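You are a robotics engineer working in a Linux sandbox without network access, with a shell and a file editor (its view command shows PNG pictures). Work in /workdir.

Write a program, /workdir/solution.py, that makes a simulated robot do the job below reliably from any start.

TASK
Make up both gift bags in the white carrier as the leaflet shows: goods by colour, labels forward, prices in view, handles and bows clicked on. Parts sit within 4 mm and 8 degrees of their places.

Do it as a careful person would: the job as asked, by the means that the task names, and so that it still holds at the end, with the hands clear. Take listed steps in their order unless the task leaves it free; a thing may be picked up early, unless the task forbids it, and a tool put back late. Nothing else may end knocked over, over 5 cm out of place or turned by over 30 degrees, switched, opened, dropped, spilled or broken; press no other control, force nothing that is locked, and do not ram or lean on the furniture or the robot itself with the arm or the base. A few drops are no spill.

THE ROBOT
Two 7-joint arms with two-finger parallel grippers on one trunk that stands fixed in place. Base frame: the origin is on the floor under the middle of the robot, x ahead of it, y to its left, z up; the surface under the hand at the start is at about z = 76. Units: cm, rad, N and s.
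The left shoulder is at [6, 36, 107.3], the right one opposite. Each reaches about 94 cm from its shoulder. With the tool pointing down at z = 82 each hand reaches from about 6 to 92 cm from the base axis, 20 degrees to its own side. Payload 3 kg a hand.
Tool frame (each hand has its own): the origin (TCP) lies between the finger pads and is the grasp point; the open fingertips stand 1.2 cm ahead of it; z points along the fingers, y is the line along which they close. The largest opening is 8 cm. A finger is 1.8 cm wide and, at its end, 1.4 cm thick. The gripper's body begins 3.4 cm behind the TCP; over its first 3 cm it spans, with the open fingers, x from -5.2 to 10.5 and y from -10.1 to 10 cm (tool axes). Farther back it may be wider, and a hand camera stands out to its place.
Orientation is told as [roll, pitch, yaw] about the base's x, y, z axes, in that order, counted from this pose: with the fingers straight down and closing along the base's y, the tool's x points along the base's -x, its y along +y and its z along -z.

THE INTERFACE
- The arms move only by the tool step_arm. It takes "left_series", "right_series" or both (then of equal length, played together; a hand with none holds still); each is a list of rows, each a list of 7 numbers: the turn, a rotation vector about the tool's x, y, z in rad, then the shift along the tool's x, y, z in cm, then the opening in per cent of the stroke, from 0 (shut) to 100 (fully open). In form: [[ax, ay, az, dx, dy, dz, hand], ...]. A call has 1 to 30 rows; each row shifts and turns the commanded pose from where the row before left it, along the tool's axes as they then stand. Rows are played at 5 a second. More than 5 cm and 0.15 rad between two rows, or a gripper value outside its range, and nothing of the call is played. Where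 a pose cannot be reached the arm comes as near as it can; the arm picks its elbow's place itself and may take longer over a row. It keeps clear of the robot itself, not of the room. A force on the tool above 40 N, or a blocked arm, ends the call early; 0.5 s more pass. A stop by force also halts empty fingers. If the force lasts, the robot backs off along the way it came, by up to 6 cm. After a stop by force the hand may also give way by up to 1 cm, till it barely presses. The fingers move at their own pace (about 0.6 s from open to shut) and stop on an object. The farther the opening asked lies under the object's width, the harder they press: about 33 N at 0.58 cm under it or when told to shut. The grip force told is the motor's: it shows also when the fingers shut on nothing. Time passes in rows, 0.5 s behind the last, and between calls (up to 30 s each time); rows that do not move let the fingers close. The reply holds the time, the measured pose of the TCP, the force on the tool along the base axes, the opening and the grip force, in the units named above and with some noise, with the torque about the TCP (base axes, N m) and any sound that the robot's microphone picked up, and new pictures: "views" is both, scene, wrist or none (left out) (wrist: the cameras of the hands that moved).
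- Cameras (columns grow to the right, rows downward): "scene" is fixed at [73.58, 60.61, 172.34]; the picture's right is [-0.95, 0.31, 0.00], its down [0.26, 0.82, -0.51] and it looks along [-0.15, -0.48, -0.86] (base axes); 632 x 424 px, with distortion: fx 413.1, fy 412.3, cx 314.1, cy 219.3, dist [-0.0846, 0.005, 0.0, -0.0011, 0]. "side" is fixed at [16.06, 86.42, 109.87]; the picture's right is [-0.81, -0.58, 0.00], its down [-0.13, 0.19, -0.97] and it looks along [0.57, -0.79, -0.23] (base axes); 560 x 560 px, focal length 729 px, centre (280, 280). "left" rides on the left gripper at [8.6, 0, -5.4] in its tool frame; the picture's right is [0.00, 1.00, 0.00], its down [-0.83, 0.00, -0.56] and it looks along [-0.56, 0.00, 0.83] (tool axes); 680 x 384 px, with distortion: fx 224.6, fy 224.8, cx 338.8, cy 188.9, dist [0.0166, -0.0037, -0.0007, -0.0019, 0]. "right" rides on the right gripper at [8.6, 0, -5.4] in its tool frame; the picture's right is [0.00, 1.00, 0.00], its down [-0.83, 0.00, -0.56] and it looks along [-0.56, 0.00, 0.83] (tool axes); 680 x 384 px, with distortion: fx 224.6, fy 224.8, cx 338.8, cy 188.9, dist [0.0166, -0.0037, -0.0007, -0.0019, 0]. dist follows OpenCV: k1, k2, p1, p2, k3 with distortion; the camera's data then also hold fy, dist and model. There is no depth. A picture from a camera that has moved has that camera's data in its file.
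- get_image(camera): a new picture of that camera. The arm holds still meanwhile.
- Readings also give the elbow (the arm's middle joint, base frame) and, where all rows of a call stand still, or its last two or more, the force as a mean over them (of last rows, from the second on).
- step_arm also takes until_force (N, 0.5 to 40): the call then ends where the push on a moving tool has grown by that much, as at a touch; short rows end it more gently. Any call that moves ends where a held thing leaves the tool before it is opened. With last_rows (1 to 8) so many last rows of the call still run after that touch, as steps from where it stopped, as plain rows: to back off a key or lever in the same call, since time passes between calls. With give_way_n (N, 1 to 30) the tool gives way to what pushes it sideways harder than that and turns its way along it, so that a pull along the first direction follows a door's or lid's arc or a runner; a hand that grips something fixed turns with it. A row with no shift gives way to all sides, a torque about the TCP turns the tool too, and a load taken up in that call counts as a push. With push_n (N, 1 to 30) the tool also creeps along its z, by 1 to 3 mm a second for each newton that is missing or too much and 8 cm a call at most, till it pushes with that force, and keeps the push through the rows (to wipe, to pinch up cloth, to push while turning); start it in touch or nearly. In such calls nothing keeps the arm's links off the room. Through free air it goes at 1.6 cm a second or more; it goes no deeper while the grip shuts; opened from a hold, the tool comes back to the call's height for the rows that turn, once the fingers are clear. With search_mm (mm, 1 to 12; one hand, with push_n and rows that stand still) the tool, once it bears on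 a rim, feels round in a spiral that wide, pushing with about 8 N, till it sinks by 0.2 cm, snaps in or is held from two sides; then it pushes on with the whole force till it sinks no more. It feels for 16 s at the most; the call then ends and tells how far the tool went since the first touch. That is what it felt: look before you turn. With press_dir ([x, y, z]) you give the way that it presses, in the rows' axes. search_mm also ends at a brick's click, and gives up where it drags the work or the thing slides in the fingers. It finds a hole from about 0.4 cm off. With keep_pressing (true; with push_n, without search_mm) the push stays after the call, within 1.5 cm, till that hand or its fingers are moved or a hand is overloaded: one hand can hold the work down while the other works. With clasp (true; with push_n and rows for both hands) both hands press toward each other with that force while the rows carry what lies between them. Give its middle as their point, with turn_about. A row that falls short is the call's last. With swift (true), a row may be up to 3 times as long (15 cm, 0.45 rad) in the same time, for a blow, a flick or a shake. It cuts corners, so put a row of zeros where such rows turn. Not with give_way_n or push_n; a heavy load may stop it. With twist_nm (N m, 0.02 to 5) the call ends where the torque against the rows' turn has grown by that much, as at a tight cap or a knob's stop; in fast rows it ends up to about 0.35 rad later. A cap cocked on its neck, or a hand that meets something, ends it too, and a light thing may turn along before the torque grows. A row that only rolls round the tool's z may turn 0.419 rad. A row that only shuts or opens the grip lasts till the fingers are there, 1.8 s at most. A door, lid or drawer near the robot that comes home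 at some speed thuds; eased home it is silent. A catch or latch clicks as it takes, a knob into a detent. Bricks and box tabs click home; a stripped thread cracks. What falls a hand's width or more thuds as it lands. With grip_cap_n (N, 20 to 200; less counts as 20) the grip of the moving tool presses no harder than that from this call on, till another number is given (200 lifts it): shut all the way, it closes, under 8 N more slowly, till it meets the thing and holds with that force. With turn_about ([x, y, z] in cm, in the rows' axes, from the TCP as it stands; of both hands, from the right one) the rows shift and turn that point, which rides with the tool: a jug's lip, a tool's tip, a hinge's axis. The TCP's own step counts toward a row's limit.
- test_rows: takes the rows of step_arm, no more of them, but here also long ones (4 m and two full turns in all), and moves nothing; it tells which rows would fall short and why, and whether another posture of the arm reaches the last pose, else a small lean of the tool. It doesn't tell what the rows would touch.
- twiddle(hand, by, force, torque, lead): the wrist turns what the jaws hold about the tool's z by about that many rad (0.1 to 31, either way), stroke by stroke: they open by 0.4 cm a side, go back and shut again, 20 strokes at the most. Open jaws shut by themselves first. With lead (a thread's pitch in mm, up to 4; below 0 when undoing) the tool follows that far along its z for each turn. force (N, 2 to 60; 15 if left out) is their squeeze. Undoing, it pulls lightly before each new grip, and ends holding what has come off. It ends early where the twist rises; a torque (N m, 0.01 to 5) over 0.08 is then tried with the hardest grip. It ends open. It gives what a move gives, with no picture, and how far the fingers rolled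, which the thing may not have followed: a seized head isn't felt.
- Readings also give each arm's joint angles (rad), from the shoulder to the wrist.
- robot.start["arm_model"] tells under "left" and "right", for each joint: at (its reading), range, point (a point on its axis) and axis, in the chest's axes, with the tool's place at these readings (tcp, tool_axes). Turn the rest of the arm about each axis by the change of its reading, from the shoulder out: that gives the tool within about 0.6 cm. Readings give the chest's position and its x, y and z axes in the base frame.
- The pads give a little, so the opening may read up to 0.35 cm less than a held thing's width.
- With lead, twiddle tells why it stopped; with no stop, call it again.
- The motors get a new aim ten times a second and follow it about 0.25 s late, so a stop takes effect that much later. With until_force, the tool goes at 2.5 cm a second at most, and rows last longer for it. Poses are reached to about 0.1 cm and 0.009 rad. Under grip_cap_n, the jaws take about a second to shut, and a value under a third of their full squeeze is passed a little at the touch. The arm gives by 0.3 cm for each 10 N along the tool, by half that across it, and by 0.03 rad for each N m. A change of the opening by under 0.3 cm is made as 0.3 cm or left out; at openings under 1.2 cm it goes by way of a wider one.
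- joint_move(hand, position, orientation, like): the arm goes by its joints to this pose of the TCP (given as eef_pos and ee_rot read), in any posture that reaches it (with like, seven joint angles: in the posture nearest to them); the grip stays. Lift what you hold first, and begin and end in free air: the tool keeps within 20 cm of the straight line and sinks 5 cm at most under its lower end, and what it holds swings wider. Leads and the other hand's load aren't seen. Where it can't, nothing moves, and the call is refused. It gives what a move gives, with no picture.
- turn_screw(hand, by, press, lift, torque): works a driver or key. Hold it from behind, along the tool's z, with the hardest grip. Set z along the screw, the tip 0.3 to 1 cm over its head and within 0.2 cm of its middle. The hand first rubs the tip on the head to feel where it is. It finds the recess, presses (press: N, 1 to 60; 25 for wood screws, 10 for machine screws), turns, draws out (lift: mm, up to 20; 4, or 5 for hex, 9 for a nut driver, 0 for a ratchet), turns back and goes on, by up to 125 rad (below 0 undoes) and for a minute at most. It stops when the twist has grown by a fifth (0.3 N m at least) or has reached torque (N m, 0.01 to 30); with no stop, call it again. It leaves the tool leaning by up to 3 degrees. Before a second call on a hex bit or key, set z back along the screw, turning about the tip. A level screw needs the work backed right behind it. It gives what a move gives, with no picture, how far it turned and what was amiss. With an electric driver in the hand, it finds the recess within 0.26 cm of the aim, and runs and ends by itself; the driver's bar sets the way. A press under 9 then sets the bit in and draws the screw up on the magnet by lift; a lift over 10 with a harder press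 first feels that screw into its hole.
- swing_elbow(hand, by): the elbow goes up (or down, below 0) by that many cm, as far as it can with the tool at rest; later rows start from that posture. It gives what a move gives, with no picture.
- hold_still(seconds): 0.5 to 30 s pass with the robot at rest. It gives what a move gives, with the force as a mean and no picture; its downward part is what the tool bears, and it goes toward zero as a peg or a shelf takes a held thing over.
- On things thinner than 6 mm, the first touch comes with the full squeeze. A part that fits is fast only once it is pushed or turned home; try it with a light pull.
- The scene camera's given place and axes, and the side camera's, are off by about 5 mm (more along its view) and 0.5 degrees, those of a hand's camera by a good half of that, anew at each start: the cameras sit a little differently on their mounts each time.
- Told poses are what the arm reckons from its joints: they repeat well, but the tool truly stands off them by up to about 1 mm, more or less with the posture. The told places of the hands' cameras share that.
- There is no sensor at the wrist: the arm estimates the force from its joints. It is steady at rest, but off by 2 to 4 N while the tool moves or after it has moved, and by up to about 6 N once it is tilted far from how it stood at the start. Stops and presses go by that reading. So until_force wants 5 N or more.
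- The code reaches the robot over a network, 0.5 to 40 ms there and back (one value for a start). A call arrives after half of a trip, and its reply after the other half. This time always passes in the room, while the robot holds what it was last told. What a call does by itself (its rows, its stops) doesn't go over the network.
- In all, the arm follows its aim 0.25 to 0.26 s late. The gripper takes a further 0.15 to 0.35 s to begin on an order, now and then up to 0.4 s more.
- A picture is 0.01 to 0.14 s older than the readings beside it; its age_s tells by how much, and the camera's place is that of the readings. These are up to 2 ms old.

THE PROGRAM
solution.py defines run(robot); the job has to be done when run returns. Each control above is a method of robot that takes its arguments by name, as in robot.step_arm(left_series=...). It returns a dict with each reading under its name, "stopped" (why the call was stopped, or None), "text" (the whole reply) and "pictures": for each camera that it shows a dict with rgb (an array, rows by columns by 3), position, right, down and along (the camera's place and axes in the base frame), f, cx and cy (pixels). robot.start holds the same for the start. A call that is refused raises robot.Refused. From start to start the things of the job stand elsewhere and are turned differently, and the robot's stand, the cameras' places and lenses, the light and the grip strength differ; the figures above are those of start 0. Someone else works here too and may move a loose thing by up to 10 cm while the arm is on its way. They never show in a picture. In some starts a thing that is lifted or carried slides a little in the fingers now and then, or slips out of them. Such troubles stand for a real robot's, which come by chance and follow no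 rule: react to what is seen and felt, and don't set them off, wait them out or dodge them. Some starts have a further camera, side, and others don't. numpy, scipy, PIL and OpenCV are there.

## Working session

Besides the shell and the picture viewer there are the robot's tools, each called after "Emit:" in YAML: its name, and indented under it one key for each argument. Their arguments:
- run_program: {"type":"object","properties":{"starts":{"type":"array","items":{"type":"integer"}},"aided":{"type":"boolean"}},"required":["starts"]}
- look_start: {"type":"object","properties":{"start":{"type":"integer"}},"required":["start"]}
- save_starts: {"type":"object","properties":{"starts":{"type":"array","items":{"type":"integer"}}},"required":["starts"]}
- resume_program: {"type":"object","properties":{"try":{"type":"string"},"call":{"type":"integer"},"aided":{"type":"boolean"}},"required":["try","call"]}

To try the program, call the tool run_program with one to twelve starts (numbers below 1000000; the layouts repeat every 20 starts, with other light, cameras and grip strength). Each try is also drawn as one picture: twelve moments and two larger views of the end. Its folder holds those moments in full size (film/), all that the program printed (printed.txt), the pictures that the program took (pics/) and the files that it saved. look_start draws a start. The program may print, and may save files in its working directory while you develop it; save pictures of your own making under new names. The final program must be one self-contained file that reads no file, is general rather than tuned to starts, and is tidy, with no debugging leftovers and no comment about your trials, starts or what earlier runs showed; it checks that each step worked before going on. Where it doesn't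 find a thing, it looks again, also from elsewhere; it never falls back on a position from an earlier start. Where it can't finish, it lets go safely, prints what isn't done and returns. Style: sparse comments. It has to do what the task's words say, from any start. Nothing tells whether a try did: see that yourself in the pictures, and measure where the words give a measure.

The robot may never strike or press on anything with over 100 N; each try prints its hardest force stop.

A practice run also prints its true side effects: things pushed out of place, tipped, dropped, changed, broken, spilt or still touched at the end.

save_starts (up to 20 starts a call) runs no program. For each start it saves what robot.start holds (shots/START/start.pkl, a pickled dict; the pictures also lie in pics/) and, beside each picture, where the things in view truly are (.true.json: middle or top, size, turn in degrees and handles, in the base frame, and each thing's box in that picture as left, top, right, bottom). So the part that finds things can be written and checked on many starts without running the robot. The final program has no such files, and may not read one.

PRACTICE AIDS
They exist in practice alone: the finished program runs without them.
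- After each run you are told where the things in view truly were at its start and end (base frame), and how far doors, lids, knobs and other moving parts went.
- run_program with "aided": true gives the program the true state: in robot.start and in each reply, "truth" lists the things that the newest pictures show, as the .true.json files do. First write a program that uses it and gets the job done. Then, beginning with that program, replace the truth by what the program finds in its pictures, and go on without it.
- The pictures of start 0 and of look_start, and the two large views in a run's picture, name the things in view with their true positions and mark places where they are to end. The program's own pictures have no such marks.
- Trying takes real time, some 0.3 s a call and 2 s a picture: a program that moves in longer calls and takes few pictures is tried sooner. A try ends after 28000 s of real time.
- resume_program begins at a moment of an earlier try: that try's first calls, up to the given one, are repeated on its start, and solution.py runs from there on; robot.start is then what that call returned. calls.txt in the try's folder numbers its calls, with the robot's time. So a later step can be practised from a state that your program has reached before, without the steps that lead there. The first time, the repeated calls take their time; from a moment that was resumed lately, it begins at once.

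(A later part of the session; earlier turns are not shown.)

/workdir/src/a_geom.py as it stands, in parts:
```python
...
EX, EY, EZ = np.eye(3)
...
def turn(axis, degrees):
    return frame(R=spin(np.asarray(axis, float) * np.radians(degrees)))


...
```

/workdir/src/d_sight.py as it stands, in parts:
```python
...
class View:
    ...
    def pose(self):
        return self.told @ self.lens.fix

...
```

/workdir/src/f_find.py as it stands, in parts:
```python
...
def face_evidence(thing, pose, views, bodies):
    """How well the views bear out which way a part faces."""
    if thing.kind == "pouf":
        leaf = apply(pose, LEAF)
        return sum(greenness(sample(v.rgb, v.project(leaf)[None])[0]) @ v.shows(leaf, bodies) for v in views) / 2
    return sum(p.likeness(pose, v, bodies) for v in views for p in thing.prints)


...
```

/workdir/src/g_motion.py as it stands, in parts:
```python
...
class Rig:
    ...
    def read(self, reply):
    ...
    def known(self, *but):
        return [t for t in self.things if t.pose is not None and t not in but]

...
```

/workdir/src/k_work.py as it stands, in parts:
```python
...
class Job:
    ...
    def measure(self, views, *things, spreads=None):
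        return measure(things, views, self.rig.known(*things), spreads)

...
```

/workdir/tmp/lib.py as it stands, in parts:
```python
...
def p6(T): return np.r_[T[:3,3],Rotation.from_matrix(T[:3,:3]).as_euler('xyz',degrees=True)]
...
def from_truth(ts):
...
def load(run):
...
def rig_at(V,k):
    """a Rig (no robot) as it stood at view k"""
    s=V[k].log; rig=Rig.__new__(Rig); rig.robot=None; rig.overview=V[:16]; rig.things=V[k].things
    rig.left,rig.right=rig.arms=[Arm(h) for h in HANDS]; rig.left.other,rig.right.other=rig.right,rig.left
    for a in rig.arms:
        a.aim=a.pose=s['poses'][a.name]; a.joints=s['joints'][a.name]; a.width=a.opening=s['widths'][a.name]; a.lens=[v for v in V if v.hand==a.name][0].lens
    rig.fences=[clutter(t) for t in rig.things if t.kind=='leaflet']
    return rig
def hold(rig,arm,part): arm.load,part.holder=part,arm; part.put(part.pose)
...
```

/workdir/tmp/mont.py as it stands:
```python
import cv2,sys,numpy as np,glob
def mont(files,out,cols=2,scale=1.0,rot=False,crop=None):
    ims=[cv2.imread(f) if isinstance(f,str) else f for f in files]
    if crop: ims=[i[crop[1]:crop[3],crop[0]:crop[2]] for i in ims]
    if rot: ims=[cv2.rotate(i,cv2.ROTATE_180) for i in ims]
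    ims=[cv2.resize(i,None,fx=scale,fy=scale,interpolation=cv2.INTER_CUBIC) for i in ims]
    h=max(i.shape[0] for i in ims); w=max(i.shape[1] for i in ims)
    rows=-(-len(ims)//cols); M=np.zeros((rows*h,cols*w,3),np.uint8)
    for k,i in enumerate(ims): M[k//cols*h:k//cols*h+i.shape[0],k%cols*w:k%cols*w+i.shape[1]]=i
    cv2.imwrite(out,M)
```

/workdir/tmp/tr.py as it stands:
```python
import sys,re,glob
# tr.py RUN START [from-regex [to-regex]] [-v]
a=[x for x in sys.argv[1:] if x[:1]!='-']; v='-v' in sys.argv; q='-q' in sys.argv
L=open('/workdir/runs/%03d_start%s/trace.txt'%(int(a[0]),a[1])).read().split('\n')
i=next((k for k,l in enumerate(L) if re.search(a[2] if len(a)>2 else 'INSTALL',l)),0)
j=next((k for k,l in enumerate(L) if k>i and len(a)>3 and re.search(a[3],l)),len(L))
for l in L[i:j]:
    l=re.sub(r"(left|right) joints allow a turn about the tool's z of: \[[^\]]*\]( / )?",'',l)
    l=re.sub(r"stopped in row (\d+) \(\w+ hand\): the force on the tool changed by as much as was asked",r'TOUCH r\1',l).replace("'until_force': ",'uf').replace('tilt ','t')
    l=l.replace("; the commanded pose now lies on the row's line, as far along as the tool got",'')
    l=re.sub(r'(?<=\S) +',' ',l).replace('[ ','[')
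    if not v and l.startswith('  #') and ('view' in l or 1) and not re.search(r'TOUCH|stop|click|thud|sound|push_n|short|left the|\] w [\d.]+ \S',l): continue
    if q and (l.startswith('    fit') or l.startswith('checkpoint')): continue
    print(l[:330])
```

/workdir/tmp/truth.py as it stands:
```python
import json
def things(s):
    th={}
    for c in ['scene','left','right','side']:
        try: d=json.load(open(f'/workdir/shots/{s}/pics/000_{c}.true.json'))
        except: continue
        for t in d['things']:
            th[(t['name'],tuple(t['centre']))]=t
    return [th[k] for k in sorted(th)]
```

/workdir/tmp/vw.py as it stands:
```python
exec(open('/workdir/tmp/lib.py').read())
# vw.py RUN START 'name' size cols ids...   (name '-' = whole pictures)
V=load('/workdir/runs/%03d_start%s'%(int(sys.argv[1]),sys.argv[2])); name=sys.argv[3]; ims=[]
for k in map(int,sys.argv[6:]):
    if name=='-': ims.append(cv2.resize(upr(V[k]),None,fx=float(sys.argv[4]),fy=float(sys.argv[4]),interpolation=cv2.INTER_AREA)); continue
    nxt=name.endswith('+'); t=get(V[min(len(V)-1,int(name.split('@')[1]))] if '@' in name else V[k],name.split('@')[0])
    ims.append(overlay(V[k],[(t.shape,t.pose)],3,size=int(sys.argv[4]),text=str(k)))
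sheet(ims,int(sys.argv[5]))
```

```bash
cd /workdir; python tmp/tr.py 17 40 | cut -c1-200 | head -220
```

```text
ORANGE TOTE INSTALL
checkpoint 37
 orange tote fetch left seat c0.6 w0.3 [0.00 -5.20 8.60|180.0 0.0 180.0]
    fit [16] orange tote s0.64/0.62 n497 d [-0.03 -0.02 0.04|-0.1 -0.0 -0.0] err [-0.11 0.09 0.12] yaw 0.5 t0.1/0 
 orange tote seat
    fit [17, 18, 19] orange tote s0.47/0.45/0.13/0.47 n899 d [-0.01 0.02 -0.14|0.3 -0.0 -0.0] err [-0.06 0.14 -0.12] yaw 0.3 t0.3/0 
    fit [17, 18, 19] carrier s0.85/0.86/0.85 n378 d [0.01 -0.03 -0.06|0.0 -0.3 -0.1] err [-0.04 0.11 -0.09] yaw -0.1 t0.3/0 
  #55 126.0 l 10 {uf6} [67.75 -9.61 85.68] F [-1.1 -1.2 1.9] w 0.3 TOUCH r8
    fit [20, 21] orange tote s0.56/0.57/0.56 n851 d [0.08 0.03 -0.01|0.0 0.0 -0.6] err [-0.04 0.13 -0.05] yaw -0.5 t0.1/0 
    fit [20, 21] carrier s0.83/0.83/0.83 n308 d [-0.03 -0.04 0.03|-0.1 -0.0 0.1] err [-0.08 0.13 -0.06] yaw 0.0 t0.1/0 
 = orange tote [0.07 0.07 -0.00|0.0 0.1 -0.5] real 229s
PURPLE TOTE INSTALL
checkpoint 59
 purple tote fetch left seat c0.6 w0.3 [0.00 -5.20 8.60|180.0 0.0 180.0]
    fit [22] purple tote s0.77/0.76 n557 d [-0.00 -0.01 0.04|-0.1 0.0 -0.0] err [-0.11 0.1 0.08] yaw 0.1 t0.1/0 
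 purple tote seat
    fit [23, 24, 25] purple tote s0.59/0.58/0.59 n1152 d [0.00 0.03 -0.12|-0.1 -0.2 0.1] err [-0.04 0.07 -0.08] yaw -0.3 t0.1/0 
    fit [23, 24, 25] carrier s0.90/0.89/0.90 n702 d [0.07 0.03 0.00|0.4 0.0 0.1] err [-0.04 0.07 -0.06] yaw 0.1 t0.4/0 
  #79 167.1 l 10 {uf6} [66.84 7.81 85.76] F [0.3 -0.8 0.6] w 0.3 TOUCH r8
    fit [26, 27] purple tote s0.65/0.66/0.65 n988 d [-0.07 -0.08 -0.01|-0.1 0.0 0.1] err [-0.01 0.11 -0.01] yaw -0.1 t0.1/0 
    fit [26, 27] carrier s0.88/0.88/0.88 n400 d [0.02 0.02 0.01|0.1 -0.0 -0.0] err [-0.02 0.05 -0.05] yaw 0.1 t0.1/0 
 = purple tote [-0.03 -0.02 0.04|-0.1 0.1 -0.2] real 274s
FLAG INSTALL
checkpoint 83
 flag fetch left seat c1.0 w4.2 [0.00 -0.03 8.20|180.0 7.5 -90.0]
    fit [28] flag s0.99/0.98 n135 d [-0.01 0.05 -0.04|0.1 -0.1 -0.8] err [0.01 0.1 0.09] yaw 0.2 t2.4/3 
 flag seat
    fit [29, 30, 31] flag s0.94/0.95/0.94 n329 d [-0.05 -0.02 -0.05|-0.7 -0.7 0.1] err [0.01 0.03 0.02] yaw 0.1 t0.8/1 
    fit [29, 30, 31] orange tote s0.56/0.55/0.56 n1114 d [-0.06 -0.05 0.02|-0.0 0.0 0.1] err [-0.02 0.1 -0.03] yaw -0.3 t0.1/0 
  #105 226.3 l 10 {uf6} [68.74 -14.09 89.69] F [-1. -1.6 2.1] w 4.2 TOUCH r6
    fit [32, 33] flag s0.98/0.97/0.98 n257 d [-0.06 0.19 0.09|-1.4 -0.1 0.4] err [-0.04 0.13 0.08] yaw -0.1 t1.4/2 
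    fit [32, 33] orange tote s0.64/0.65/0.64 n747 d [-0.05 -0.08 0.04|-0.1 0.1 0.1] err [-0.2 0.16 0. ] yaw -0.2 t0.1/0 
 = flag [0.02 0.13 0.07|-1.3 -0.2 0.2] real 358s
ORANGE POUF INSTALL
checkpoint 109
 orange pouf fetch left seat c1.2 w3.7 [0.00 0.00 7.80|180.0 0.0 180.0]
    fit [34] orange pouf s0.74/0.78 n40 d [0.26 -0.12 -0.02|0.0 -0.1 0.6] err [-0.16 -0.26 -0.07] yaw 1.2 t0.5/0 
 orange pouf seat
    fit [35, 36, 37] orange pouf s0.76/0.81/0.76 n132 d [-0.21 -0.14 -0.08|-0.3 -2.1 -3.3] err [-0.12 -0.1 -0.16] yaw -1.5 t2.5/0 
    fit [35, 36, 37] orange tote s0.57/0.57/0.57 n960 d [0.09 0.08 0.00|-0.0 0.0 0.0] err [-0.12 0.07 0.01] yaw -0.2 t0.0/0 
  #130 279.2 l 10 {uf6} [70.4 -7.98 89.25] F [-0.9 -1.7 1.4] w 3.64 TOUCH r8
    fit [38, 39] orange pouf s0.74/0.74/0.74 n75 d [-0.23 0.05 0.08|0.1 -0.0 -2.0] err [-0.19 -0.12 -0.03] yaw -3.3 t0.2/0 
    fit [38, 39] orange tote s0.61/0.60/0.61 n737 d [-0.02 -0.06 0.02|-0.1 0.1 0.0] err [-0.18 -0.01 0.02] yaw -0.2 t0.2/0 
 = orange pouf [-0.22 0.11 -0.01|0.2 0.1 -2.1] real 414s
FLAG INSTALL
checkpoint 134
 flag fetch left seat c1.4 w4.2 [0.00 -0.05 8.19|180.0 15.0 -90.0]
    fit [40] flag s0.98/0.95 n133 d [-0.01 -0.05 0.03|-0.1 0.2 0.4] err [-0. 0.08 0.16] yaw 0.2 t1.0/3 
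 flag seat
    fit [41, 42] flag s0.94/0.94/0.94 n207 d [0.04 0.01 -0.10|-2.3 -0.3 -0.5] err [-0.01 0.02 0.02] yaw -0.6 t2.3/2 
    fit [41, 42] purple tote s0.69/0.70/0.69 n901 d [0.02 -0.06 0.01|0.1 -0.1 0.1] err [-0.05 0.09 0.01] yaw -0.0 t0.1/0 
  #152 320.6 l 11 {uf6} [67.64 3.43 89.79] F [-0.5 -0.5 1.6] w 4.2 TOUCH r9
    fit [43, 44] flag s0.94/0.93/0.94 n179 d [-0.06 -0.09 0.09|1.3 -0.0 0.2] err [-0. 0.08 0.13] yaw 0.1 t1.5/1 
    fit [43, 44] purple tote s0.66/0.66/0.66 n837 d [-0.06 0.08 -0.02|-0.0 -0.0 -0.1] err [-0.07 0.05 -0.02] yaw -0.2 t0.1/0 
 = flag [0.03 -0.03 0.14|1.5 0.1 0.3] real 472s
PURPLE POUF INSTALL
checkpoint 156
 purple pouf fetch left seat c0.7 w3.7 [0.00 0.00 7.80|180.0 0.0 180.0]
    fit [45] purple pouf s0.76/0.74 n42 d [0.18 -0.05 -0.09|0.0 -0.1 -0.9] err [-0.17 -0.2 -0.12] yaw -0.0 t0.4/0 
 purple pouf seat
    fit [46, 47, 48] purple pouf s0.76/0.78/0.76 n145 d [-0.09 -0.07 -0.01|0.4 0.2 0.5] err [-0.04 -0.16 -0.13] yaw 1.4 t0.3/1 
    fit [46, 47, 48] purple tote s0.73/0.73/0.73 n1280 d [-0.03 -0.02 0.03|-0.1 -0.0 0.1] err [-0.1 0.08 0.02] yaw -0.0 t0.1/0 
  #178 378.5 l 10 {uf6} [69.35 9.81 89.18] F [-2.3 -1.4 1.6] w 3.67 TOUCH r8
    fit [49, 50] purple pouf s0.78/0.65/0.78 n71 d [-0.14 -0.01 0.12|0.9 0.5 -0.3] err [-0.11 -0.07 -0. ] yaw 0.7 t1.2/0 
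    fit [49, 50] purple tote s0.74/0.74/0.74 n860 d [-0.04 -0.05 0.01|-0.1 0.1 0.0] err [-0.15 0.13 0.03] yaw -0.0 t0.1/0 
 = purple pouf [-0.06 0.13 0.01|1.2 0.2 -0.3] real 536s
PURPLE GEL INSTALL
checkpoint 182
 purple gel fetch right seat c1.3 w3.6 [0.00 0.00 15.40|180.0 15.0 -45.0]
    fit [51] purple gel s0.54/0.54 n119 d [0.10 0.08 -0.02|0.4 -0.7 -1.4] err [0. 0.01 -0.09] yaw -2.5 t1.0/0 
 purple gel seat
    fit [52, 53, 54] purple gel s0.66/0.64/0.66 n363 d [0.11 -0.06 0.20|0.1 -0.2 -1.5] err [-0.1 -0.07 0.08] yaw -3.8 t0.1/1 
    fit [52, 53, 54] purple tote s0.72/0.74/0.72 n854 d [-0.03 0.05 0.01|-0.1 -0.1 -0.2] err [-0.11 0.16 0.04] yaw -0.2 t0.2/0 
  #202 424.2 r 11 {uf6} [74.5 11.08 92.75] F [1.4 -0.3 -1.2] w 3.64 TOUCH r8
    fit [55, 56] purple gel s0.61/0.61/0.61 n174 d [-0.25 -0.02 -0.16|-0.8 -0.1 5.1] err [-0.19 0.08 0. ] yaw 0.6 t1.0/0 
    fit [55, 56] purple tote s0.73/0.73/0.73 n494 d [-0.10 0.00 0.03|-0.1 -0.1 0.2] err [-0.12 0.15 0.08] yaw -0.0 t0.2/0 
 = purple gel [-0.16 -0.15 -0.06|-0.8 -0.0 4.6] real 592s
ORANGE GEL INSTALL
checkpoint 206
 orange gel fetch right seat c0.7 w3.6 [0.00 0.00 15.40|-180.0 0.0 -135.0]
    fit [57] orange gel s0.61/0.53 n87 d [0.03 -0.01 -0.06|-0.2 -0.8 -1.0] err [-0.09 0.17 -0.08] yaw -0.3 t1.0/0 
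 orange gel seat
    fit [58, 59] orange gel s0.52/0.46/0.52 n164 d [0.07 -0.00 -0.02|0.1 -0.8 -0.6] err [-0.15 0.02 -0.13] yaw -0.5 t0.9/1 
    fit [58, 59] orange tote s0.59/0.59/0.59 n559 d [-0.14 0.08 0.03|-0.0 0.1 -0.0] err [-0.13 0.14 0.05] yaw -0.2 t0.1/0 
  #224 469.2 r 10 {uf6} [75.5 -6.57 92.78] F [-1.6 -0.6 0. ] w 3.64 TOUCH r8
    fit [60, 61] orange gel s0.69/0.63/0.69 n150 d [-0.15 0.04 -0.01|-0.4 -0.4 1.9] err [-0.13 0.05 -0.06] yaw 0.8 t0.8/0 
    fit [60, 61] orange tote s0.59/0.60/0.59 n520 d [-0.07 0.04 -0.01|0.1 -0.0 0.2] err [-0.1 0.13 0.05] yaw 0.0 t0.1/0 
 = orange gel [-0.04 -0.11 -0.11|-0.9 -0.2 1.8] real 655s
PURPLE MIST INSTALL
checkpoint 228
 purple mist fetch right seat c1.9 w3.1 [0.00 0.00 17.50|-180.0 15.0 -120.0]
    fit [62] purple mist s0.47/0.53 n116 d [0.04 -0.01 0.03|-0.2 -0.2 -0.4] err [0.09 0.17 0.1 ] yaw -81.8 t0.5/0 
 purple mist seat
    fit [63, 64, 65] purple mist s0.67/0.67/0.67 n297 d [-0.10 0.01 -0.02|0.5 0.3 1.3] err [-0.19 0.15 0.11] yaw -2.6 t0.2/0 
    fit [63, 64, 65] purple tote s0.75/0.74/0.75 n788 d [-0.03 -0.05 -0.01|-0.0 -0.1 0.2] err [-0.19 0.17 0.06] yaw 0.1 t0.1/0 
 purple mist rest
    fit [66, 67] purple mist s0.47/0.47/0.30/0.29 n105 d [0.13 -0.05 -0.11|0.1 0.3 3.6] err [-0.07 0.09 0.02] yaw 1.4 t0.6/1 
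  #255 560.8 r 10 {uf6} [58.19 0.13 93.62] F [1.1 0.1 -2.4] w 3.14 TOUCH r9
    fit [68, 69] purple mist s0.54/0.56 n266 d [0.12 -0.05 0.01|-0.3 0.2 0.8] err [-0.16 0.08 0.01] yaw 1.8 t0.3/0 
 purple mist fetch left seat c0.6 w3.1 [0.00 0.00 17.50|180.0 0.0 180.0]
    fit [70] purple mist s0.51/0.50 n99 d [0.17 -0.03 -0.00|-0.2 -0.1 0.1] err [-0.3 -0.02 0.01] yaw 2.0 t0.4/0 
 purple mist seat
    fit [71, 72, 73] purple mist s0.71/0.72/0.71 n535 d [-0.27 -0.03 0.04|0.5 0.7 -0.1] err [-0.01 0.07 0.02] yaw 2.0 t0.7/0 
    fit [71, 72, 73] purple tote s0.68/0.68/0.68 n734 d [0.08 0.07 -0.04|-0.1 0.1 -0.2] err [-0.11 0.09 0.02] yaw -0.0 t0.1/0 
  #280 617.5 l 10 {uf6} [74.87 4.59 94.89] F [-0.6 -1.6 -2.9] w 3.14 TOUCH r8
    fit [74, 75] purple mist s0.70/0.67/0.70 n241 d [0.08 -0.18 0.01|-1.0 0.4 -0.6] err [-0.25 0.08 0.07] yaw 1.4 t1.1/0 
    fit [74, 75] purple tote s0.75/0.74/0.75 n604 d [-0.03 -0.05 0.05|-0.1 0.1 0.1] err [-0.17 0.11 0.07] yaw 0.1 t0.1/0 
 = purple mist [0.02 -0.22 0.00|-0.8 0.5 -0.7] real 831s
ORANGE MIST INSTALL
checkpoint 284
 orange mist fetch right seat c0.6 w3.1 [0.00 0.00 17.50|180.0 0.0 -15.0]
    fit [76] orange mist s0.47/0.61/0.58 n114 d [-0.49 0.22 0.12|3.1 8.4 0.4] err [-0.25 0.58 0.11] yaw 0.9 t8.9/0 
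 orange mist fetch right seat c0.6 w3.1 [0.00 0.00 17.50|180.0 0.0 -15.0]
    fit [77] orange mist s0.55/0.55 n105 d [0.03 -0.10 -0.15|-0.2 0.4 0.5] err [-0.29 0.5 -0.05] yaw 1.4 t9.2/0 
 orange mist seat
    fit [78, 79, 80] orange mist s0.46/0.58/0.64/0.64 n468 d [0.57 -0.14 0.29|-1.3 -10.3 -3.7] err [0.05 -0.03 0.08] yaw -3.0 t10.3/9 
    fit [78, 79, 80] orange tote s0.52/0.49/0.52 n612 d [0.05 0.04 -0.04|-0.1 0.0 -0.1] err [-0.05 0.08 0.01] yaw -0.1 t0.1/0 
 orange mist seat
    fit [81, 82, 83] orange mist s0.58/0.58/0.58 n406 d [-0.04 -0.02 -0.06|0.1 0.5 1.6] err [-0.02 0.08 0.08] yaw -0.7 t0.4/2 
    fit [81, 82, 83] orange tote s0.63/0.62/0.63 n832 d [0.04 -0.03 0.00|0.2 -0.0 0.1] err [-0.08 0.03 0.01] yaw -0.1 t0.1/0 
  #314 689.7 r 10 {uf6} [75.8 -13.5 94.74] F [-0.3 -2. -1.4] w 3.09 TOUCH r7
    fit [84, 85] orange mist s0.62/0.59/0.62 n228 d [0.02 -0.25 0.00|-0.5 -0.1 0.1] err [-0.22 -0.05 0.08] yaw 0.1 t0.5/0 
    fit [84, 85] orange tote s0.60/0.64/0.60 n481 d [0.06 -0.00 0.03|0.0 -0.0 -0.0] err [-0.08 -0.03 0.03] yaw -0.1 t0.0/0 
 = orange mist [0.05 -0.29 0.05|-0.4 -0.3 0.1] real 927s
PURPLE HANDLE INSTALL
checkpoint 318
 purple handle fetch right seat c1.3 w0.5 [0.00 0.00 16.10|180.0 22.5 0.0]
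    fit [86] purple handle s0.82/0.79 n160 d [0.10 0.05 -0.04|0.2 -0.1 0.3] err [0.04 0.02 -0.14] yaw 0.1 t0.2/0 
 purple handle seat
    fit [87, 88, 89] purple handle s0.82/0.85/0.82 n469 d [-0.13 0.19 0.16|1.6 0.5 -0.7] err [-0.07 0.17 0. ] yaw 0.1 t1.8/2 
    fit [87, 88, 89] purple tote s0.71/0.71/0.71 n650 d [-0.05 0.09 -0.00|-0.1 -0.1 0.2] err [-0.09 0.17 0.07] yaw 0.3 t0.2/0 
  #339 741.9 r 10 {uf6} [72.06 8.3 99.67] F [-0.5 -0.6 2.3] w 0.54 TOUCH r7
  #340 744.3 r 11 {uf13} [72.02 8.28 99.55] F [-0.5 -0.1 1.5] w 0.54 heard: snap / TOUCH r9
    fit [90, 91] purple handle s0.77/0.78/0.77 n383 d [0.04 -0.04 -0.04|-0.2 -0.9 0.1] err [-0.05 0.09 -0.02] yaw 0.1 t0.8/0 
    fit [90, 91] purple tote s0.72/0.67/0.72 n396 d [0.05 -0.01 0.00|-0.0 0.0 -0.2] err [-0.01 0.11 0.07] yaw 0.1 t0.0/0 
 = purple handle [0.13 -0.06 -0.04|-0.1 -0.8 -0.0] real 996s
ORANGE HANDLE INSTALL
checkpoint 344
 orange handle fetch right seat c1.7 w0.5 [0.00 0.00 16.10|180.0 7.5 0.0]
    fit [92] orange handle s0.73/0.61 n144 d [0.01 0.17 -0.08|0.3 -0.1 0.0] err [-0.03 0.12 -0.19] yaw -0.1 t0.1/0 
 orange handle seat
    fit [93, 94, 95] orange handle s0.81/0.81/0.81 n568 d [0.01 -0.04 0.07|0.1 0.4 0.1] err [-0.11 0.11 -0.13] yaw 0.0 t0.2/0 
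    fit [93, 94, 95] orange tote s0.60/0.60/0.60 n575 d [-0.15 -0.01 -0.00|-0.2 0.3 0.2] err [-0.09 0.12 0.03] yaw 0.2 t0.3/0 
  #366 796.9 r 10 {uf6} [73.08 -9.2 99.64] F [-1.2 -0.9 1.6] w 0.51 TOUCH r7
  #367 799.2 r 11 {uf13} [73.09 -9.26 99.53] F [-1.2 -0.9 -0.6] w 0.51 heard: snap / TOUCH r9
    fit [96, 97] orange handle s0.75/0.69/0.75 n319 d [0.06 -0.06 -0.00|-0.2 0.7 -0.0] err [-0.08 0.04 -0.13] yaw 0.3 t1.0/0 
    fit [96, 97] orange tote s0.54/0.57/0.54 n257 d [0.05 0.04 -0.00|-0.2 0.2 -0.1] err [-0.07 0.09 0.03] yaw 0.1 t0.3/0 
 = orange handle [-0.10 -0.03 -0.11|0.2 0.8 0.2] real 1054s
 purple bow inspect
checkpoint 371
    find purple bow True s0.54 [60.31 -16.89 76.66|82.3 2.2 -104.7] err [0.05 0.08 -0.17] yaw 0.3 t82.3/80
PURPLE BOW INSTALL
checkpoint 384
 purple bow fetch right pass c8.9 w1.8 [0.00 1.00 0.12|0.0 -88.2 90.0]
    fit [103] purple bow s0.57/0.57 n88 d [0.01 -0.02 0.04|0.0 0.1 2.2] err [0.01 0.08 -0.18] yaw 0.7 t82.3/80 
 purple bow hand_over right pass c5.2 w1.8 [0.05 1.03 0.13|-5.7 -88.4 95.9]
    fit [104, 105, 106] purple bow s0.50/0.53/0.15/0.38 n145 d [-0.06 0.15 0.15|-1.2 0.3 -0.9] err [-0.14 0.14 0.04] yaw 1.4 t73.3/72 
    fit [107, 108] purple bow s0.42/0.39/0.23/0.25 n53 d [0.03 0.00 0.01|-0.5 -0.1 -1.4] err [-0.15 0.11 0.02] yaw 0.2 t72.9/72 
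 purple bow seat
    fit [109, 110, 111] purple bow s0.42/0.42/0.27/0.42 n157 d [0.00 -0.00 0.00|0.0 0.0 0.0] err [-0.34 0.42 0.38] yaw 3.2 t0.8/3 LOST
    fit [109, 110, 111] purple handle s0.76/0.77/0.76 n421 d [-0.02 0.03 -0.05|0.1 0.4 0.1] err [-0.03 0.12 -0.07] yaw 0.1 t0.4/0 
   !! seat Astray the purple bow is not where it was
 purple bow seat
    fit [112, 113, 114] purple bow s0.44/0.44/0.26/0.44 n163 d [0.30 -0.01 -0.26|-1.0 -0.0 -0.9] err [-0.3 0.12 0.08] yaw 3.3 t1.0/3 
    fit [112, 113, 114] purple handle s0.77/0.77/0.77 n418 d [-0.05 0.01 0.03|0.3 0.1 0.1] err [-0.02 0.17 -0.05] yaw 0.2 t0.4/0 
  #427 943.2 l 7 {uf6} [72.24 9.41 105.3 ] F [-1.1 0. 1.4] w 3.25 TOUCH r5
   !! seat Trouble the purple bow did not go in
 purple bow seat
    fit [115, 116, 117] purple bow s0.45/0.45/0.23/0.45 n169 d [0.10 0.01 -0.01|1.3 0.9 -0.2] err [-0.28 -0.03 -0.01] yaw 3.7 t1.8/3 
    fit [115, 116, 117] purple handle s0.80/0.77/0.80 n455 d [0.05 -0.06 -0.03|-0.0 -0.0 -0.2] err [-0.04 0.08 -0.08] yaw -0.0 t0.0/0 
  #440 970.2 l 7 {uf6} [72.11 9.57 105.27] F [-1.1 1.8 -0.5] w 3.22 TOUCH r5
   !! seat Trouble the purple bow did not go in
 = purple bow [-0.04 -0.02 2.78|0.3 -0.1 0.1] real 1232s
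```

```bash
cd /workdir && python tmp/tr.py 17 43 'ORANGE GEL INS' | cut -c1-200 | head -50; echo; python tmp/tr.py 17 43 'PURPLE GEL INS' 'ORANGE GEL INS' | cut -c1-200; echo;  python tmp/tr.py 17 48 'ORANGE POUF'| cut -c1-200 | head; tail -25 runs/017_start52/trace.txt | cut -c1-200
```

```text
ORANGE GEL INSTALL
checkpoint 243
 orange gel fetch right seat c1.3 w3.6 [0.00 0.00 15.40|180.0 -15.0 90.0]
    fit [71] orange gel s0.65/0.67 n111 d [0.17 -0.03 -0.09|0.3 -0.7 5.7] err [0.21 0.32 -0.22] yaw -161.9 t1.6/0 
 orange gel seat
 orange gel rest
 orange gel seat
 orange gel rest
 orange gel seat
 orange gel rest
 orange gel seat
 orange gel rest
 orange gel seat
 orange gel rest
 orange gel seat
 orange gel rest
 orange gel seat
 orange gel rest
 orange gel seat
 orange gel rest
 orange gel seat
 orange gel rest
 orange gel seat
 = orange gel [0.04 0.32 10.33|-0.4 -0.4 179.9] real 1588s


PURPLE GEL INSTALL
checkpoint 183
 purple gel fetch right rest c4.7 w3.6 [0.00 0.00 15.40|180.0 0.0 135.0]
    fit [52] purple gel s0.39/0.50/0.51 n75 d [1.45 -1.92 0.40|-14.6 -12.2 -4.4] err [1.47 -1.96 0.35] yaw -6.7 t19.9/0 
 purple gel fetch right seat c3.3 w3.6 [0.00 0.00 15.40|180.0 -45.0 120.0]
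    fit [53] purple gel s0.50/0.79/0.78 n46 d [-1.20 0.85 0.44|4.4 11.5 -14.1] err [0.34 -0.92 0.28] yaw -23.2 t8.3/0 
 purple gel fetch right seat c3.7 w3.6 [0.00 0.00 15.40|-180.0 -45.0 105.0]
    fit [54] purple gel s0.49/0.83/0.82 n56 d [-0.72 0.49 -0.36|5.4 5.3 10.5] err [-0.13 -0.26 -0.2 ] yaw -13.4 t2.3/0 
 purple gel fetch right rest c4.8 w3.6 [0.00 0.00 15.40|180.0 0.0 150.0]
    fit [55] purple gel s0.36/0.59/0.64 n92 d [1.94 -1.22 0.74|-12.6 -16.8 4.2] err [1.55 -1.82 0.53] yaw -8.7 t21.0/0 
 purple gel fetch right seat c3.0 w3.6 [0.00 0.00 15.40|180.0 -45.0 120.0]
    fit [56] purple gel s0.51/0.76/0.76 n47 d [-1.13 0.90 0.38|7.1 11.0 -4.3] err [0.54 -0.73 0.37] yaw -15.6 t8.0/0 
 purple gel fetch right rest c4.8 w3.6 [0.00 0.00 15.40|180.0 0.0 150.0]
    fit [57] purple gel s0.35/0.58/0.59 n93 d [1.25 -1.08 -0.09|-9.5 -10.9 1.9] err [1.49 -2.07 0.5 ] yaw -12.5 t22.3/0 
 purple gel fetch right seat c3.2 w3.6 [0.00 0.00 15.40|180.0 -45.0 120.0]
    fit [58] purple gel s0.48/0.79/0.75 n48 d [-1.38 0.86 0.62|7.1 13.0 -3.0] err [0.27 -0.83 0.47] yaw -18.8 t8.3/0 
 purple gel fetch right seat c4.0 w3.6 [0.00 0.00 15.40|-180.0 -45.0 105.0]
    fit [59] purple gel s0.40/0.79/0.79 n54 d [-0.56 0.55 -0.57|5.9 4.3 11.2] err [-0.07 -0.22 -0.21] yaw -8.2 t2.2/0 
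 purple gel fetch right rest c4.9 w3.6 [0.00 0.00 15.40|180.0 0.0 -30.0]
    fit [60] purple gel s0.56/0.51 n82 d [-0.18 0.03 0.08|1.1 -0.0 0.4] err [-0.25 -0.17 -0.12] yaw -7.8 t1.4/0 
 purple gel rest
    fit [61, 62] purple gel s0.42/0.32/0.27/0.13 n44 d [0.15 -0.04 0.13|0.6 -0.5 3.5] err [-0.09 0.05 -0.02] yaw -4.6 t0.5/1 
  #215 432.1 r 10 {uf6} [64.11 0.16 91.29] F [0.7 0. -3.5] w 3.61 TOUCH r8
    fit [63, 64] purple gel s0.49/0.41 n146 d [0.07 0.04 -0.05|-0.4 -0.4 -0.6] err [-0.15 -0.07 -0.05] yaw -5.3 t0.6/0 
 purple gel fetch left seat c0.8 w3.6 [0.00 0.00 15.40|-180.0 15.0 -105.0]
    fit [65] purple gel s0.55/0.48 n146 d [-0.06 0.12 0.01|-0.1 -0.2 2.8] err [-0.03 -0.01 -0.03] yaw -2.6 t0.8/0 
 purple gel seat
    fit [66, 67, 68] purple gel s0.58/0.61/0.58 n402 d [0.07 -0.04 -0.02|0.4 0.2 -0.9] err [-0.08 -0.1 -0.05] yaw -3.4 t0.5/0 
    fit [66, 67, 68] purple tote s0.66/0.65/0.66 n913 d [-0.01 0.13 -0.07|-0.1 -0.1 -0.0] err [-0.02 0.01 -0.05] yaw -0.3 t0.2/0 
  #239 475.3 l 10 {uf6} [81.55 15.32 92.79] F [2.1 0.3 -2.8] w 3.61 TOUCH r7
    fit [69, 70] purple gel s0.69/0.68/0.69 n164 d [-0.12 0.01 -0.05|-0.2 0.0 -2.2] err [-0.09 -0.04 -0.1 ] yaw -5.6 t0.2/0 
    fit [69, 70] purple tote s0.61/0.60/0.61 n581 d [0.02 0.03 -0.00|0.1 -0.1 -0.1] err [-0.1 -0.02 -0.06] yaw -0.4 t0.2/0 
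 = purple gel [-0.15 0.03 -0.05|-0.2 0.3 -2.1] real 652s

ORANGE POUF INSTALL
checkpoint 107
 orange pouf fetch left seat c1.6 w3.7 [-0.23 0.00 7.77|180.0 15.0 180.0]
    fit [32] orange pouf s0.61/0.71/0.75 n36 d [1.16 -0.26 -1.23|2.1 -8.3 -9.3] err [-0.34 -1.38 -1.27] yaw -7.7 t8.8/0 
 = orange pouf [-28.54 -3.11 -5.87|2.3 -8.5 -7.6] real 354s

  File "solution.py", line 1993, in g
    try: r = f(self, *a, **k)
             ~^^^^^^^^^^^^^^^
  File "solution.py", line 1759, in fetch
    rig.travel(arm, part.pose @ grasp.frame @ shift(0, 0, -STANDOFF))
    ~~~~~~~~~~^^^^^^^^^^^^^^^^^^^^^^^^^^^^^^^^^^^^^^^^^^^^^^^^^^^^^^^
  File "solution.py", line 1228, in travel
    if not self.reach(arm, goal) and not (self.park(arm.other) and self.reach(arm, goal)):
           ~~~~~~~~~~^^^^^^^^^^^
  File "solution.py", line 1223, in reach
    self.must(self.play(arm, path, still))
              ~~~~~~~~~^^^^^^^^^^^^^^^^^^
  File "solution.py", line 1194, in play
    self.read(self.robot.step_arm(**{arm.name + "_series": np.array(rows[i:i + 30]).tolist()}, **options))
              ~~~~~~~~~~~~~~~~~~~^^^^^^^^^^^^^^^^^^^^^^^^^^^^^^^^^^^^^^^^^^^^^^^^^^^^^^^^^^^^^^^^^^^^^^^^
  File "solution.py", line 1948, in call
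    CALLS[0] += 1; rep = getattr(s.r, n)(**k)
                         ~~~~~~~~~~~~~~~^^^^^
           ~~~~~~~~~~~~^^
Refused: row 30 steps farther than a row can; nothing moved
```

```bash
cd /workdir && export OMP_NUM_THREADS=1 OPENBLAS_NUM_THREADS=1; python tmp/vw.py 17 40 'purple bow@117' 400 3 109 110 111 115 116 117
```

```text
(no output)
```

View /workdir/tmp/o.png

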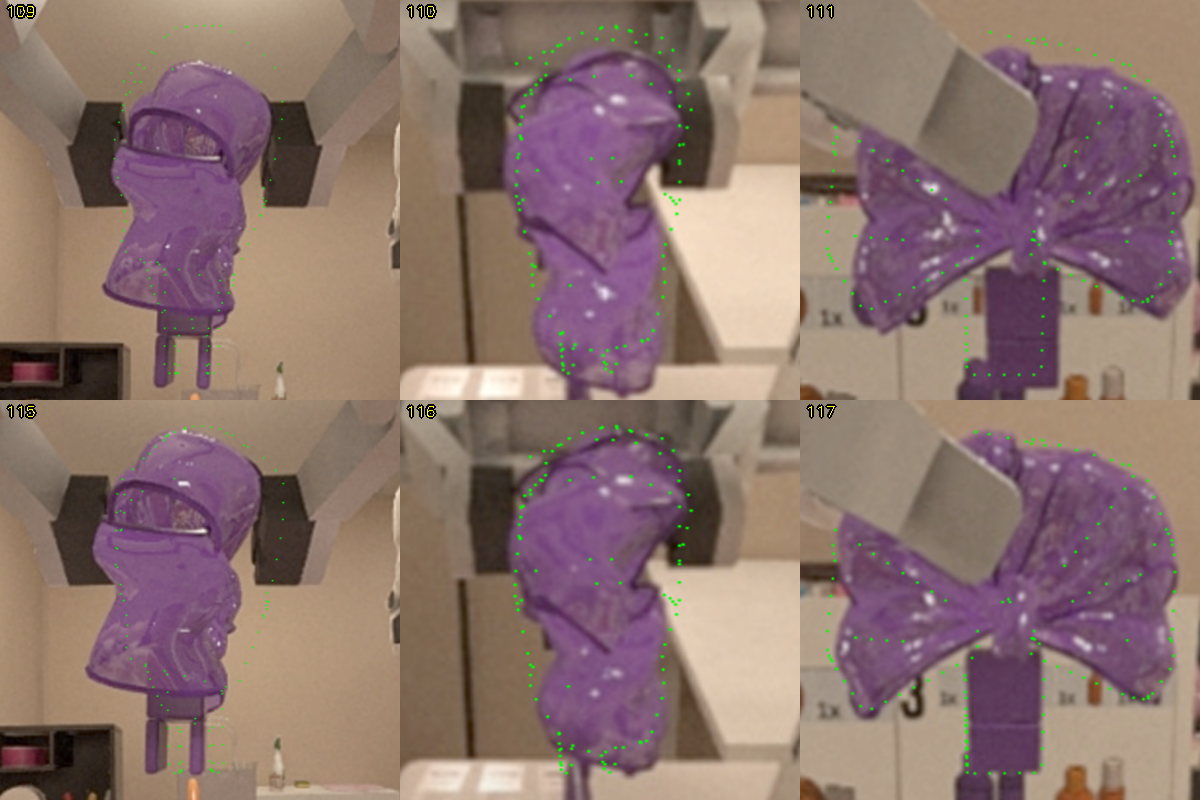

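```bash
cd /workdir && export OMP_NUM_THREADS=1 OPENBLAS_NUM_THREADS=1; cat tmp/plan.py tmp/why.py tmp/vw.py; grep -n "find" runs/017_start43/trace.txt | head -20; python tmp/vw.py 17 43 - 340 3 72 73 74 75 76 77
```

```text
exec(open('tmp/lib.py').read())
RUN={int(r.split('start')[1])%20:r for r in glob.glob('runs/00[789]*')}
def world(s):
    rig=Rig(type('R',(),{'start':pickle.load(open(f'shots/{s}/start.pkl','rb'))})); rig.overview=load(RUN[s])[:16]
    D=[Thing(*t[:3]) for t in pickle.load(open(f'tmp/det{s}.pkl','rb'))]; T=[Thing(*t) for t in pickle.load(open(f'tmp/true{s}.pkl','rb'))]
    rig.things=T+[t for t in D if t.kind in('leaflet','tray','board')]; rig.fences=[clutter(t) for t in D if t.kind=='leaflet']
    for t in T:
        if t.kind=='flag': t.pose=upright(*t.pose[:3,3],heading(t.pose[:3,0]))
    for f,c in zip(sorted([t for t in T if t.kind=='flag'],key=lambda t:t.pose[0,3]),('orange','purple')): f.name=c+' flag'
    return rig,{t.name:t for t in rig.things}
def simulate(rig,p,goal):
    txt=''; st=None
    for _ in range(6):
        st=Plan(rig,p,goal).best()
        if st is None: txt+='!!NONE'; break
        if not p.holder: txt+='%s(%.1f w%.1f)'%(st.arm.name[0].upper(),st.cost,st.grasp.width); a,g=st.arm,st.grasp
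        elif st.action=='seat': break
        elif st.action=='rest': p.holder.load=None; p.holder=None; p.pose=st.pose; txt+='_'; continue
        else: p.holder.load=None; a,g=p.holder.other,st.taken; p.pose=st.pose; txt+='>'+a.name[0].upper()+'%.0f'%np.degrees(np.arccos(-g.frame[2,2]))
        p.holder=a; a.load=p; a.grasp=g; a.grip=inv(g.frame)
    if p.holder: p.holder.load=None; p.holder=None
    return txt
if __name__=='__main__':
  for s in map(int,sys.argv[2:]):
    rig,by=world(s); out=[]; t0=time.time()
    for k in ('tote','flag','pouf','gel','mist','handle','bow'):
        for c in (('orange','purple') if k in('tote','flag','pouf') else COLOURS):
            p=by[c+' '+k]; goal=by['carrier'].pose@POCKETS[COLOURS.index(c)] if k=='tote' else by[c+(' handle' if k=='bow' else ' tote')].pose@SEAT[k]
            if sys.argv[1]=='all' or k in sys.argv[1]: out.append(c[0]+'.'+k[:2]+' '+simulate(rig,p,goal))
            p.pose=goal
    print(s,'%.0fs'%(time.time()-t0),' '.join(o for o in out),flush=True)
import sys; A=sys.argv[1:]; __name__='x'
exec(open('tmp/plan.py').read())
def why(rig,p,pose,rise,G,top=6):
    for arm in rig.arms:
        sp=rig.space(arm,p,alone=True); R=[]
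        for i,g in enumerate(G):
            T=pose@g.frame
            if T[2,2]>.3: continue
            q,ok=postures(arm.name,np.array([T,moved(T,(0,0,rise)),T@shift(0,0,-6)]),.08)
            if not ok.all(): continue
            tips=min(sp.room(T@shift(0,0,-d),fingers(g.opening)) for d in (0,2,4)); palm=min(sp.room(U,PALM) for U in (T,T@shift(0,0,-3),T@shift(0,0,-6),moved(T,(0,0,rise))))
            who=lambda sh:min(rig.known(p)+rig.fences,key=lambda t:sh.clearance(T,apply(t.pose,t.shape.skin))).name
            R.append((min(tips-.12,palm-.5,sp.arm_room(q).min()-.5),'%s #%d w%.1f tips %.2f(%s) palm %.2f(%s) arm %.1f z'%(arm.name,i,g.width,tips,who(fingers(g.opening)),palm,who(PALM),sp.arm_room(q).min()),T[:3,2]))
        for r in sorted(R,key=lambda r:-r[0])[:top]: print('  ',*r[1:])
for s in map(int,A[1:]):
  rig,by=world(s)
  for k in ('tote','flag','pouf','gel','mist','handle','bow'):
    for c in (('orange','purple') if k in('tote','flag','pouf') else COLOURS):
        p=by[c+' '+k]; goal=by['carrier'].pose@POCKETS[COLOURS.index(c)] if k=='tote' else by[c+(' handle' if k=='bow' else ' tote')].pose@SEAT[k]
        if A[0] in p.name:
            P=Plan(rig,p,goal)
            if P.best() is None:
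                print(s,p.name,p6(p.pose),'now',np.isfinite(P.now).sum(1),'last',np.isfinite(P.last).sum(1))
                if not np.isfinite(P.now).any(): why(rig,p,p.pose,LIFT[k],grasps(k),2)
                if not np.isfinite(P.last).any(): print(' seat'); why(rig,p,goal,HOVER[k],[g for g in grasps(k) if g.seats],2)
        p.pose=goal
exec(open('/workdir/tmp/lib.py').read())
# vw.py RUN START 'name' size cols ids...   (name '-' = whole pictures)
V=load('/workdir/runs/%03d_start%s'%(int(sys.argv[1]),sys.argv[2])); name=sys.argv[3]; ims=[]
for k in map(int,sys.argv[6:]):
    if name=='-': ims.append(cv2.resize(upr(V[k]),None,fx=float(sys.argv[4]),fy=float(sys.argv[4]),interpolation=cv2.INTER_AREA)); continue
    nxt=name.endswith('+'); t=get(V[min(len(V)-1,int(name.split('@')[1]))] if '@' in name else V[k],name.split('@')[0])
    ims.append(overlay(V[k],[(t.shape,t.pose)],3,size=int(sys.argv[4]),text=str(k)))
sheet(ims,int(sys.argv[5]))
38:    find leaflet True s3.69 [88.19 24.96 75.90|-0.0 0.0 -90.1]  
39:    find carrier True s2.46 [78.03 4.23 75.91|0.1 0.1 -93.2]  
40:    find flag True s1.74 [80.51 27.07 76.79|-1.9 0.1 -89.5]  
41:    find flag True s1.65 [85.76 27.03 76.78|-4.0 -0.2 -91.2]  
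42:    find purple tote True s0.54 [82.27 42.76 76.68|0.1 0.1 -90.0]  
43:    find orange tote True s0.52 [68.50 42.72 76.78|0.0 -0.0 -90.0]  
44:    find purple gel True s0.43 [69.31 -36.79 76.71|-0.4 -1.1 -0.4]  
45:    find orange gel True s0.57 [76.64 -37.72 76.67|-1.6 -0.4 105.4] unfaced 
46:    find purple pouf True s0.91 [63.49 21.19 75.92|0.2 0.3 151.8]  
47:    find orange pouf True s0.84 [73.65 27.65 76.68|0.5 -0.4 -88.5]  
48:    find purple mist True s0.62 [80.07 -28.87 76.79|-0.2 0.2 4.5]  
49:    find orange mist True s0.68 [67.57 -29.91 76.78|-0.1 -0.2 -87.8]  
50:    find purple handle True s0.67 [85.53 -28.13 76.70|-0.0 -0.1 -87.5]  
51:    find orange handle True s0.53 [91.03 -27.90 76.66|-0.2 -0.1 -87.4]  
52:    find purple bow True s0.66 [66.86 -22.71 79.09|105.5 8.2 -107.3]  
53:    find orange bow True s0.58 [74.00 -20.79 76.62|-0.1 1.8 83.9]  Traceback (most recent call last):
  File "/workdir/tmp/vw.py", line 5, in <module>
    if name=='-': ims.append(cv2.resize(upr(V[k]),None,fx=float(sys.argv[4]),fy=float(sys.argv[4]),interpolation=cv2.INTER_AREA)); continue
                             ~~~~~~~~~~^^^^^^^^^^^^^^^^^^^^^^^^^^^^^^^^^^^^^^^^^^^^^^^^^^^^^^^^^^^^^^^^^^^^^^^^^^^^^^^^^^^^^^^^^
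cv2.error: OpenCV(4.12.0) /io/opencv/modules/core/src/alloc.cpp:73: error: (-4:Insufficient memory) Failed to allocate 90556416000 bytes in function 'OutOfMemoryError'
```

View /workdir/tmp/o.png

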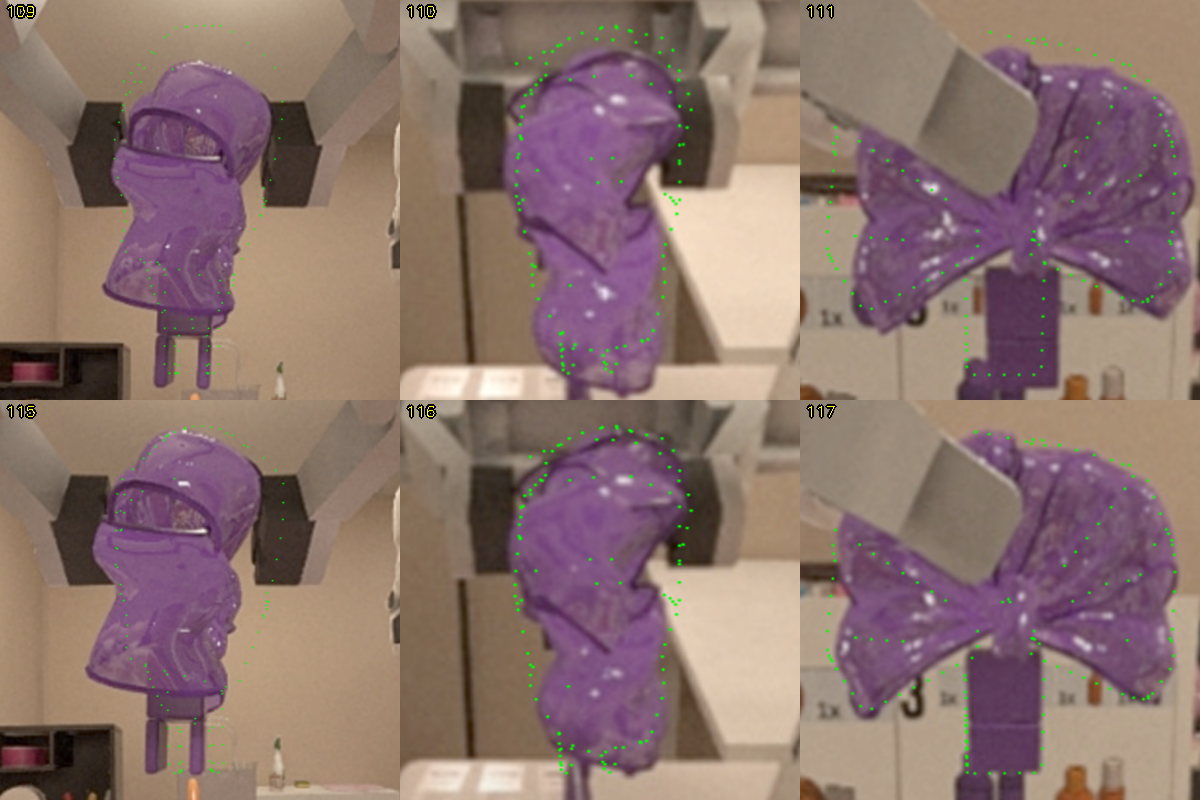

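```bash
cd /workdir && export OMP_NUM_THREADS=1 OPENBLAS_NUM_THREADS=1; python tmp/vw.py 17 43 'orange gel' 300 4 72 73 74 75 76 77 78 79
```

```text
(no output)
```

View /workdir/tmp/o.png

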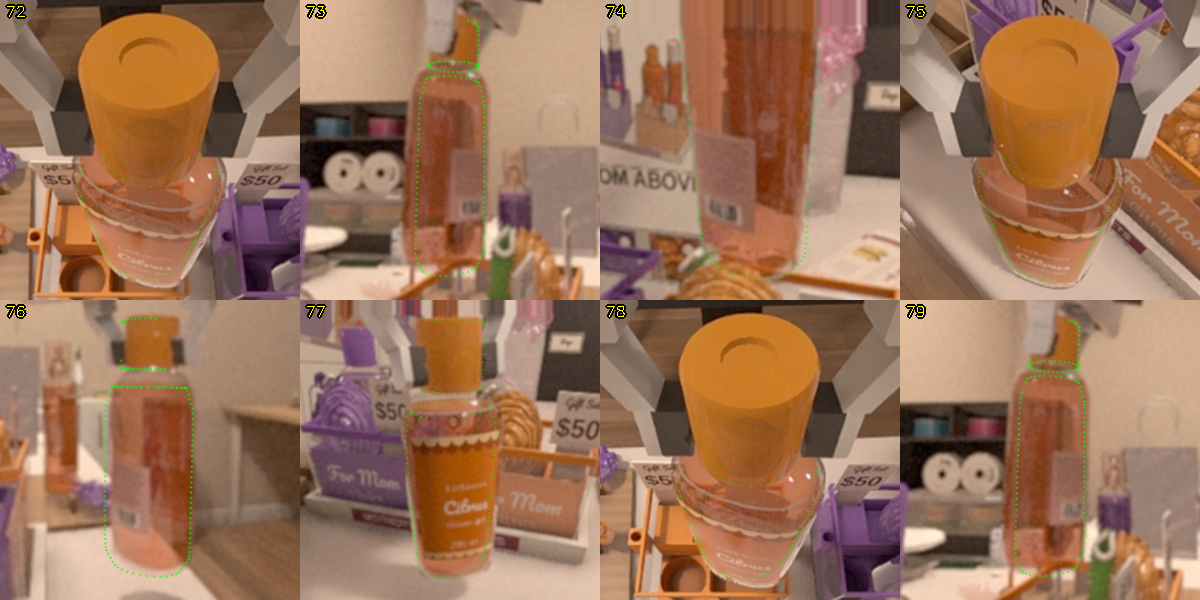

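```bash
cd /workdir && export OMP_NUM_THREADS=1 OPENBLAS_NUM_THREADS=1; cat > tmp/t1.py <<'E'
exec(open('tmp/lib.py').read())
V=load('runs/017_start43')
for ids in ([72,73,74],[75,76,77]):
    rig=rig_at(V,ids[0]); p=[t for t in rig.things if t.name=='orange gel'][0]; hold(rig,rig.right,p)
    vs=[V[i] for i in ids]; oth=rig.known(p); bodies=[(t.shape,t.pose) for t in oth if t.colour]
    tr=[t for t in from_truth(V[ids[0]].log['truth']) if t.name==p.name][0]
    print(p6(p.pose),p6(tr.pose))
    for it in range(2):
        ev=np.array([[face_evidence(p,p.pose@turn(EZ,a),[v],bodies) for v in vs] for a in range(0,360,6)])
        print(ev.max(0),ev.argmax(0)*6,ev.sum(1).max())
        measure([p],vs,oth,[(0.4,0.4,0.4,2,2,15)]); print(p6(p.pose))
E
python tmp/t1.py
```

```text
[ 80.29  -2.19  87.88   0.32   0.62 -94.  ] [80.09 -2.03 88.21  3.    0.   67.  ]
[0.69 0.01 0.35] [144 216 162] 0.8121906816959381
[ 80.29  -2.19  87.88   0.32   0.62 -94.  ]
[0.69 0.01 0.35] [144 216 162] 0.8121906816959381
[ 80.29  -2.19  87.88   0.32   0.62 -94.  ]
[ 64.07   0.07  78.46   0.37  -0.24 -45.2 ] [ 64.07  -0.07  78.71   2.     0.   -64.  ]
[0.7  0.03 1.51] [324 192 348] 1.512183427810669
[ 63.76  -0.33  78.64  -0.43  -1.28 -62.36]
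[1.73 0.11 3.93] [354   0   0] 5.098268784582615
[ 63.75  -0.37  78.65  -0.55  -1.46 -62.63]
```

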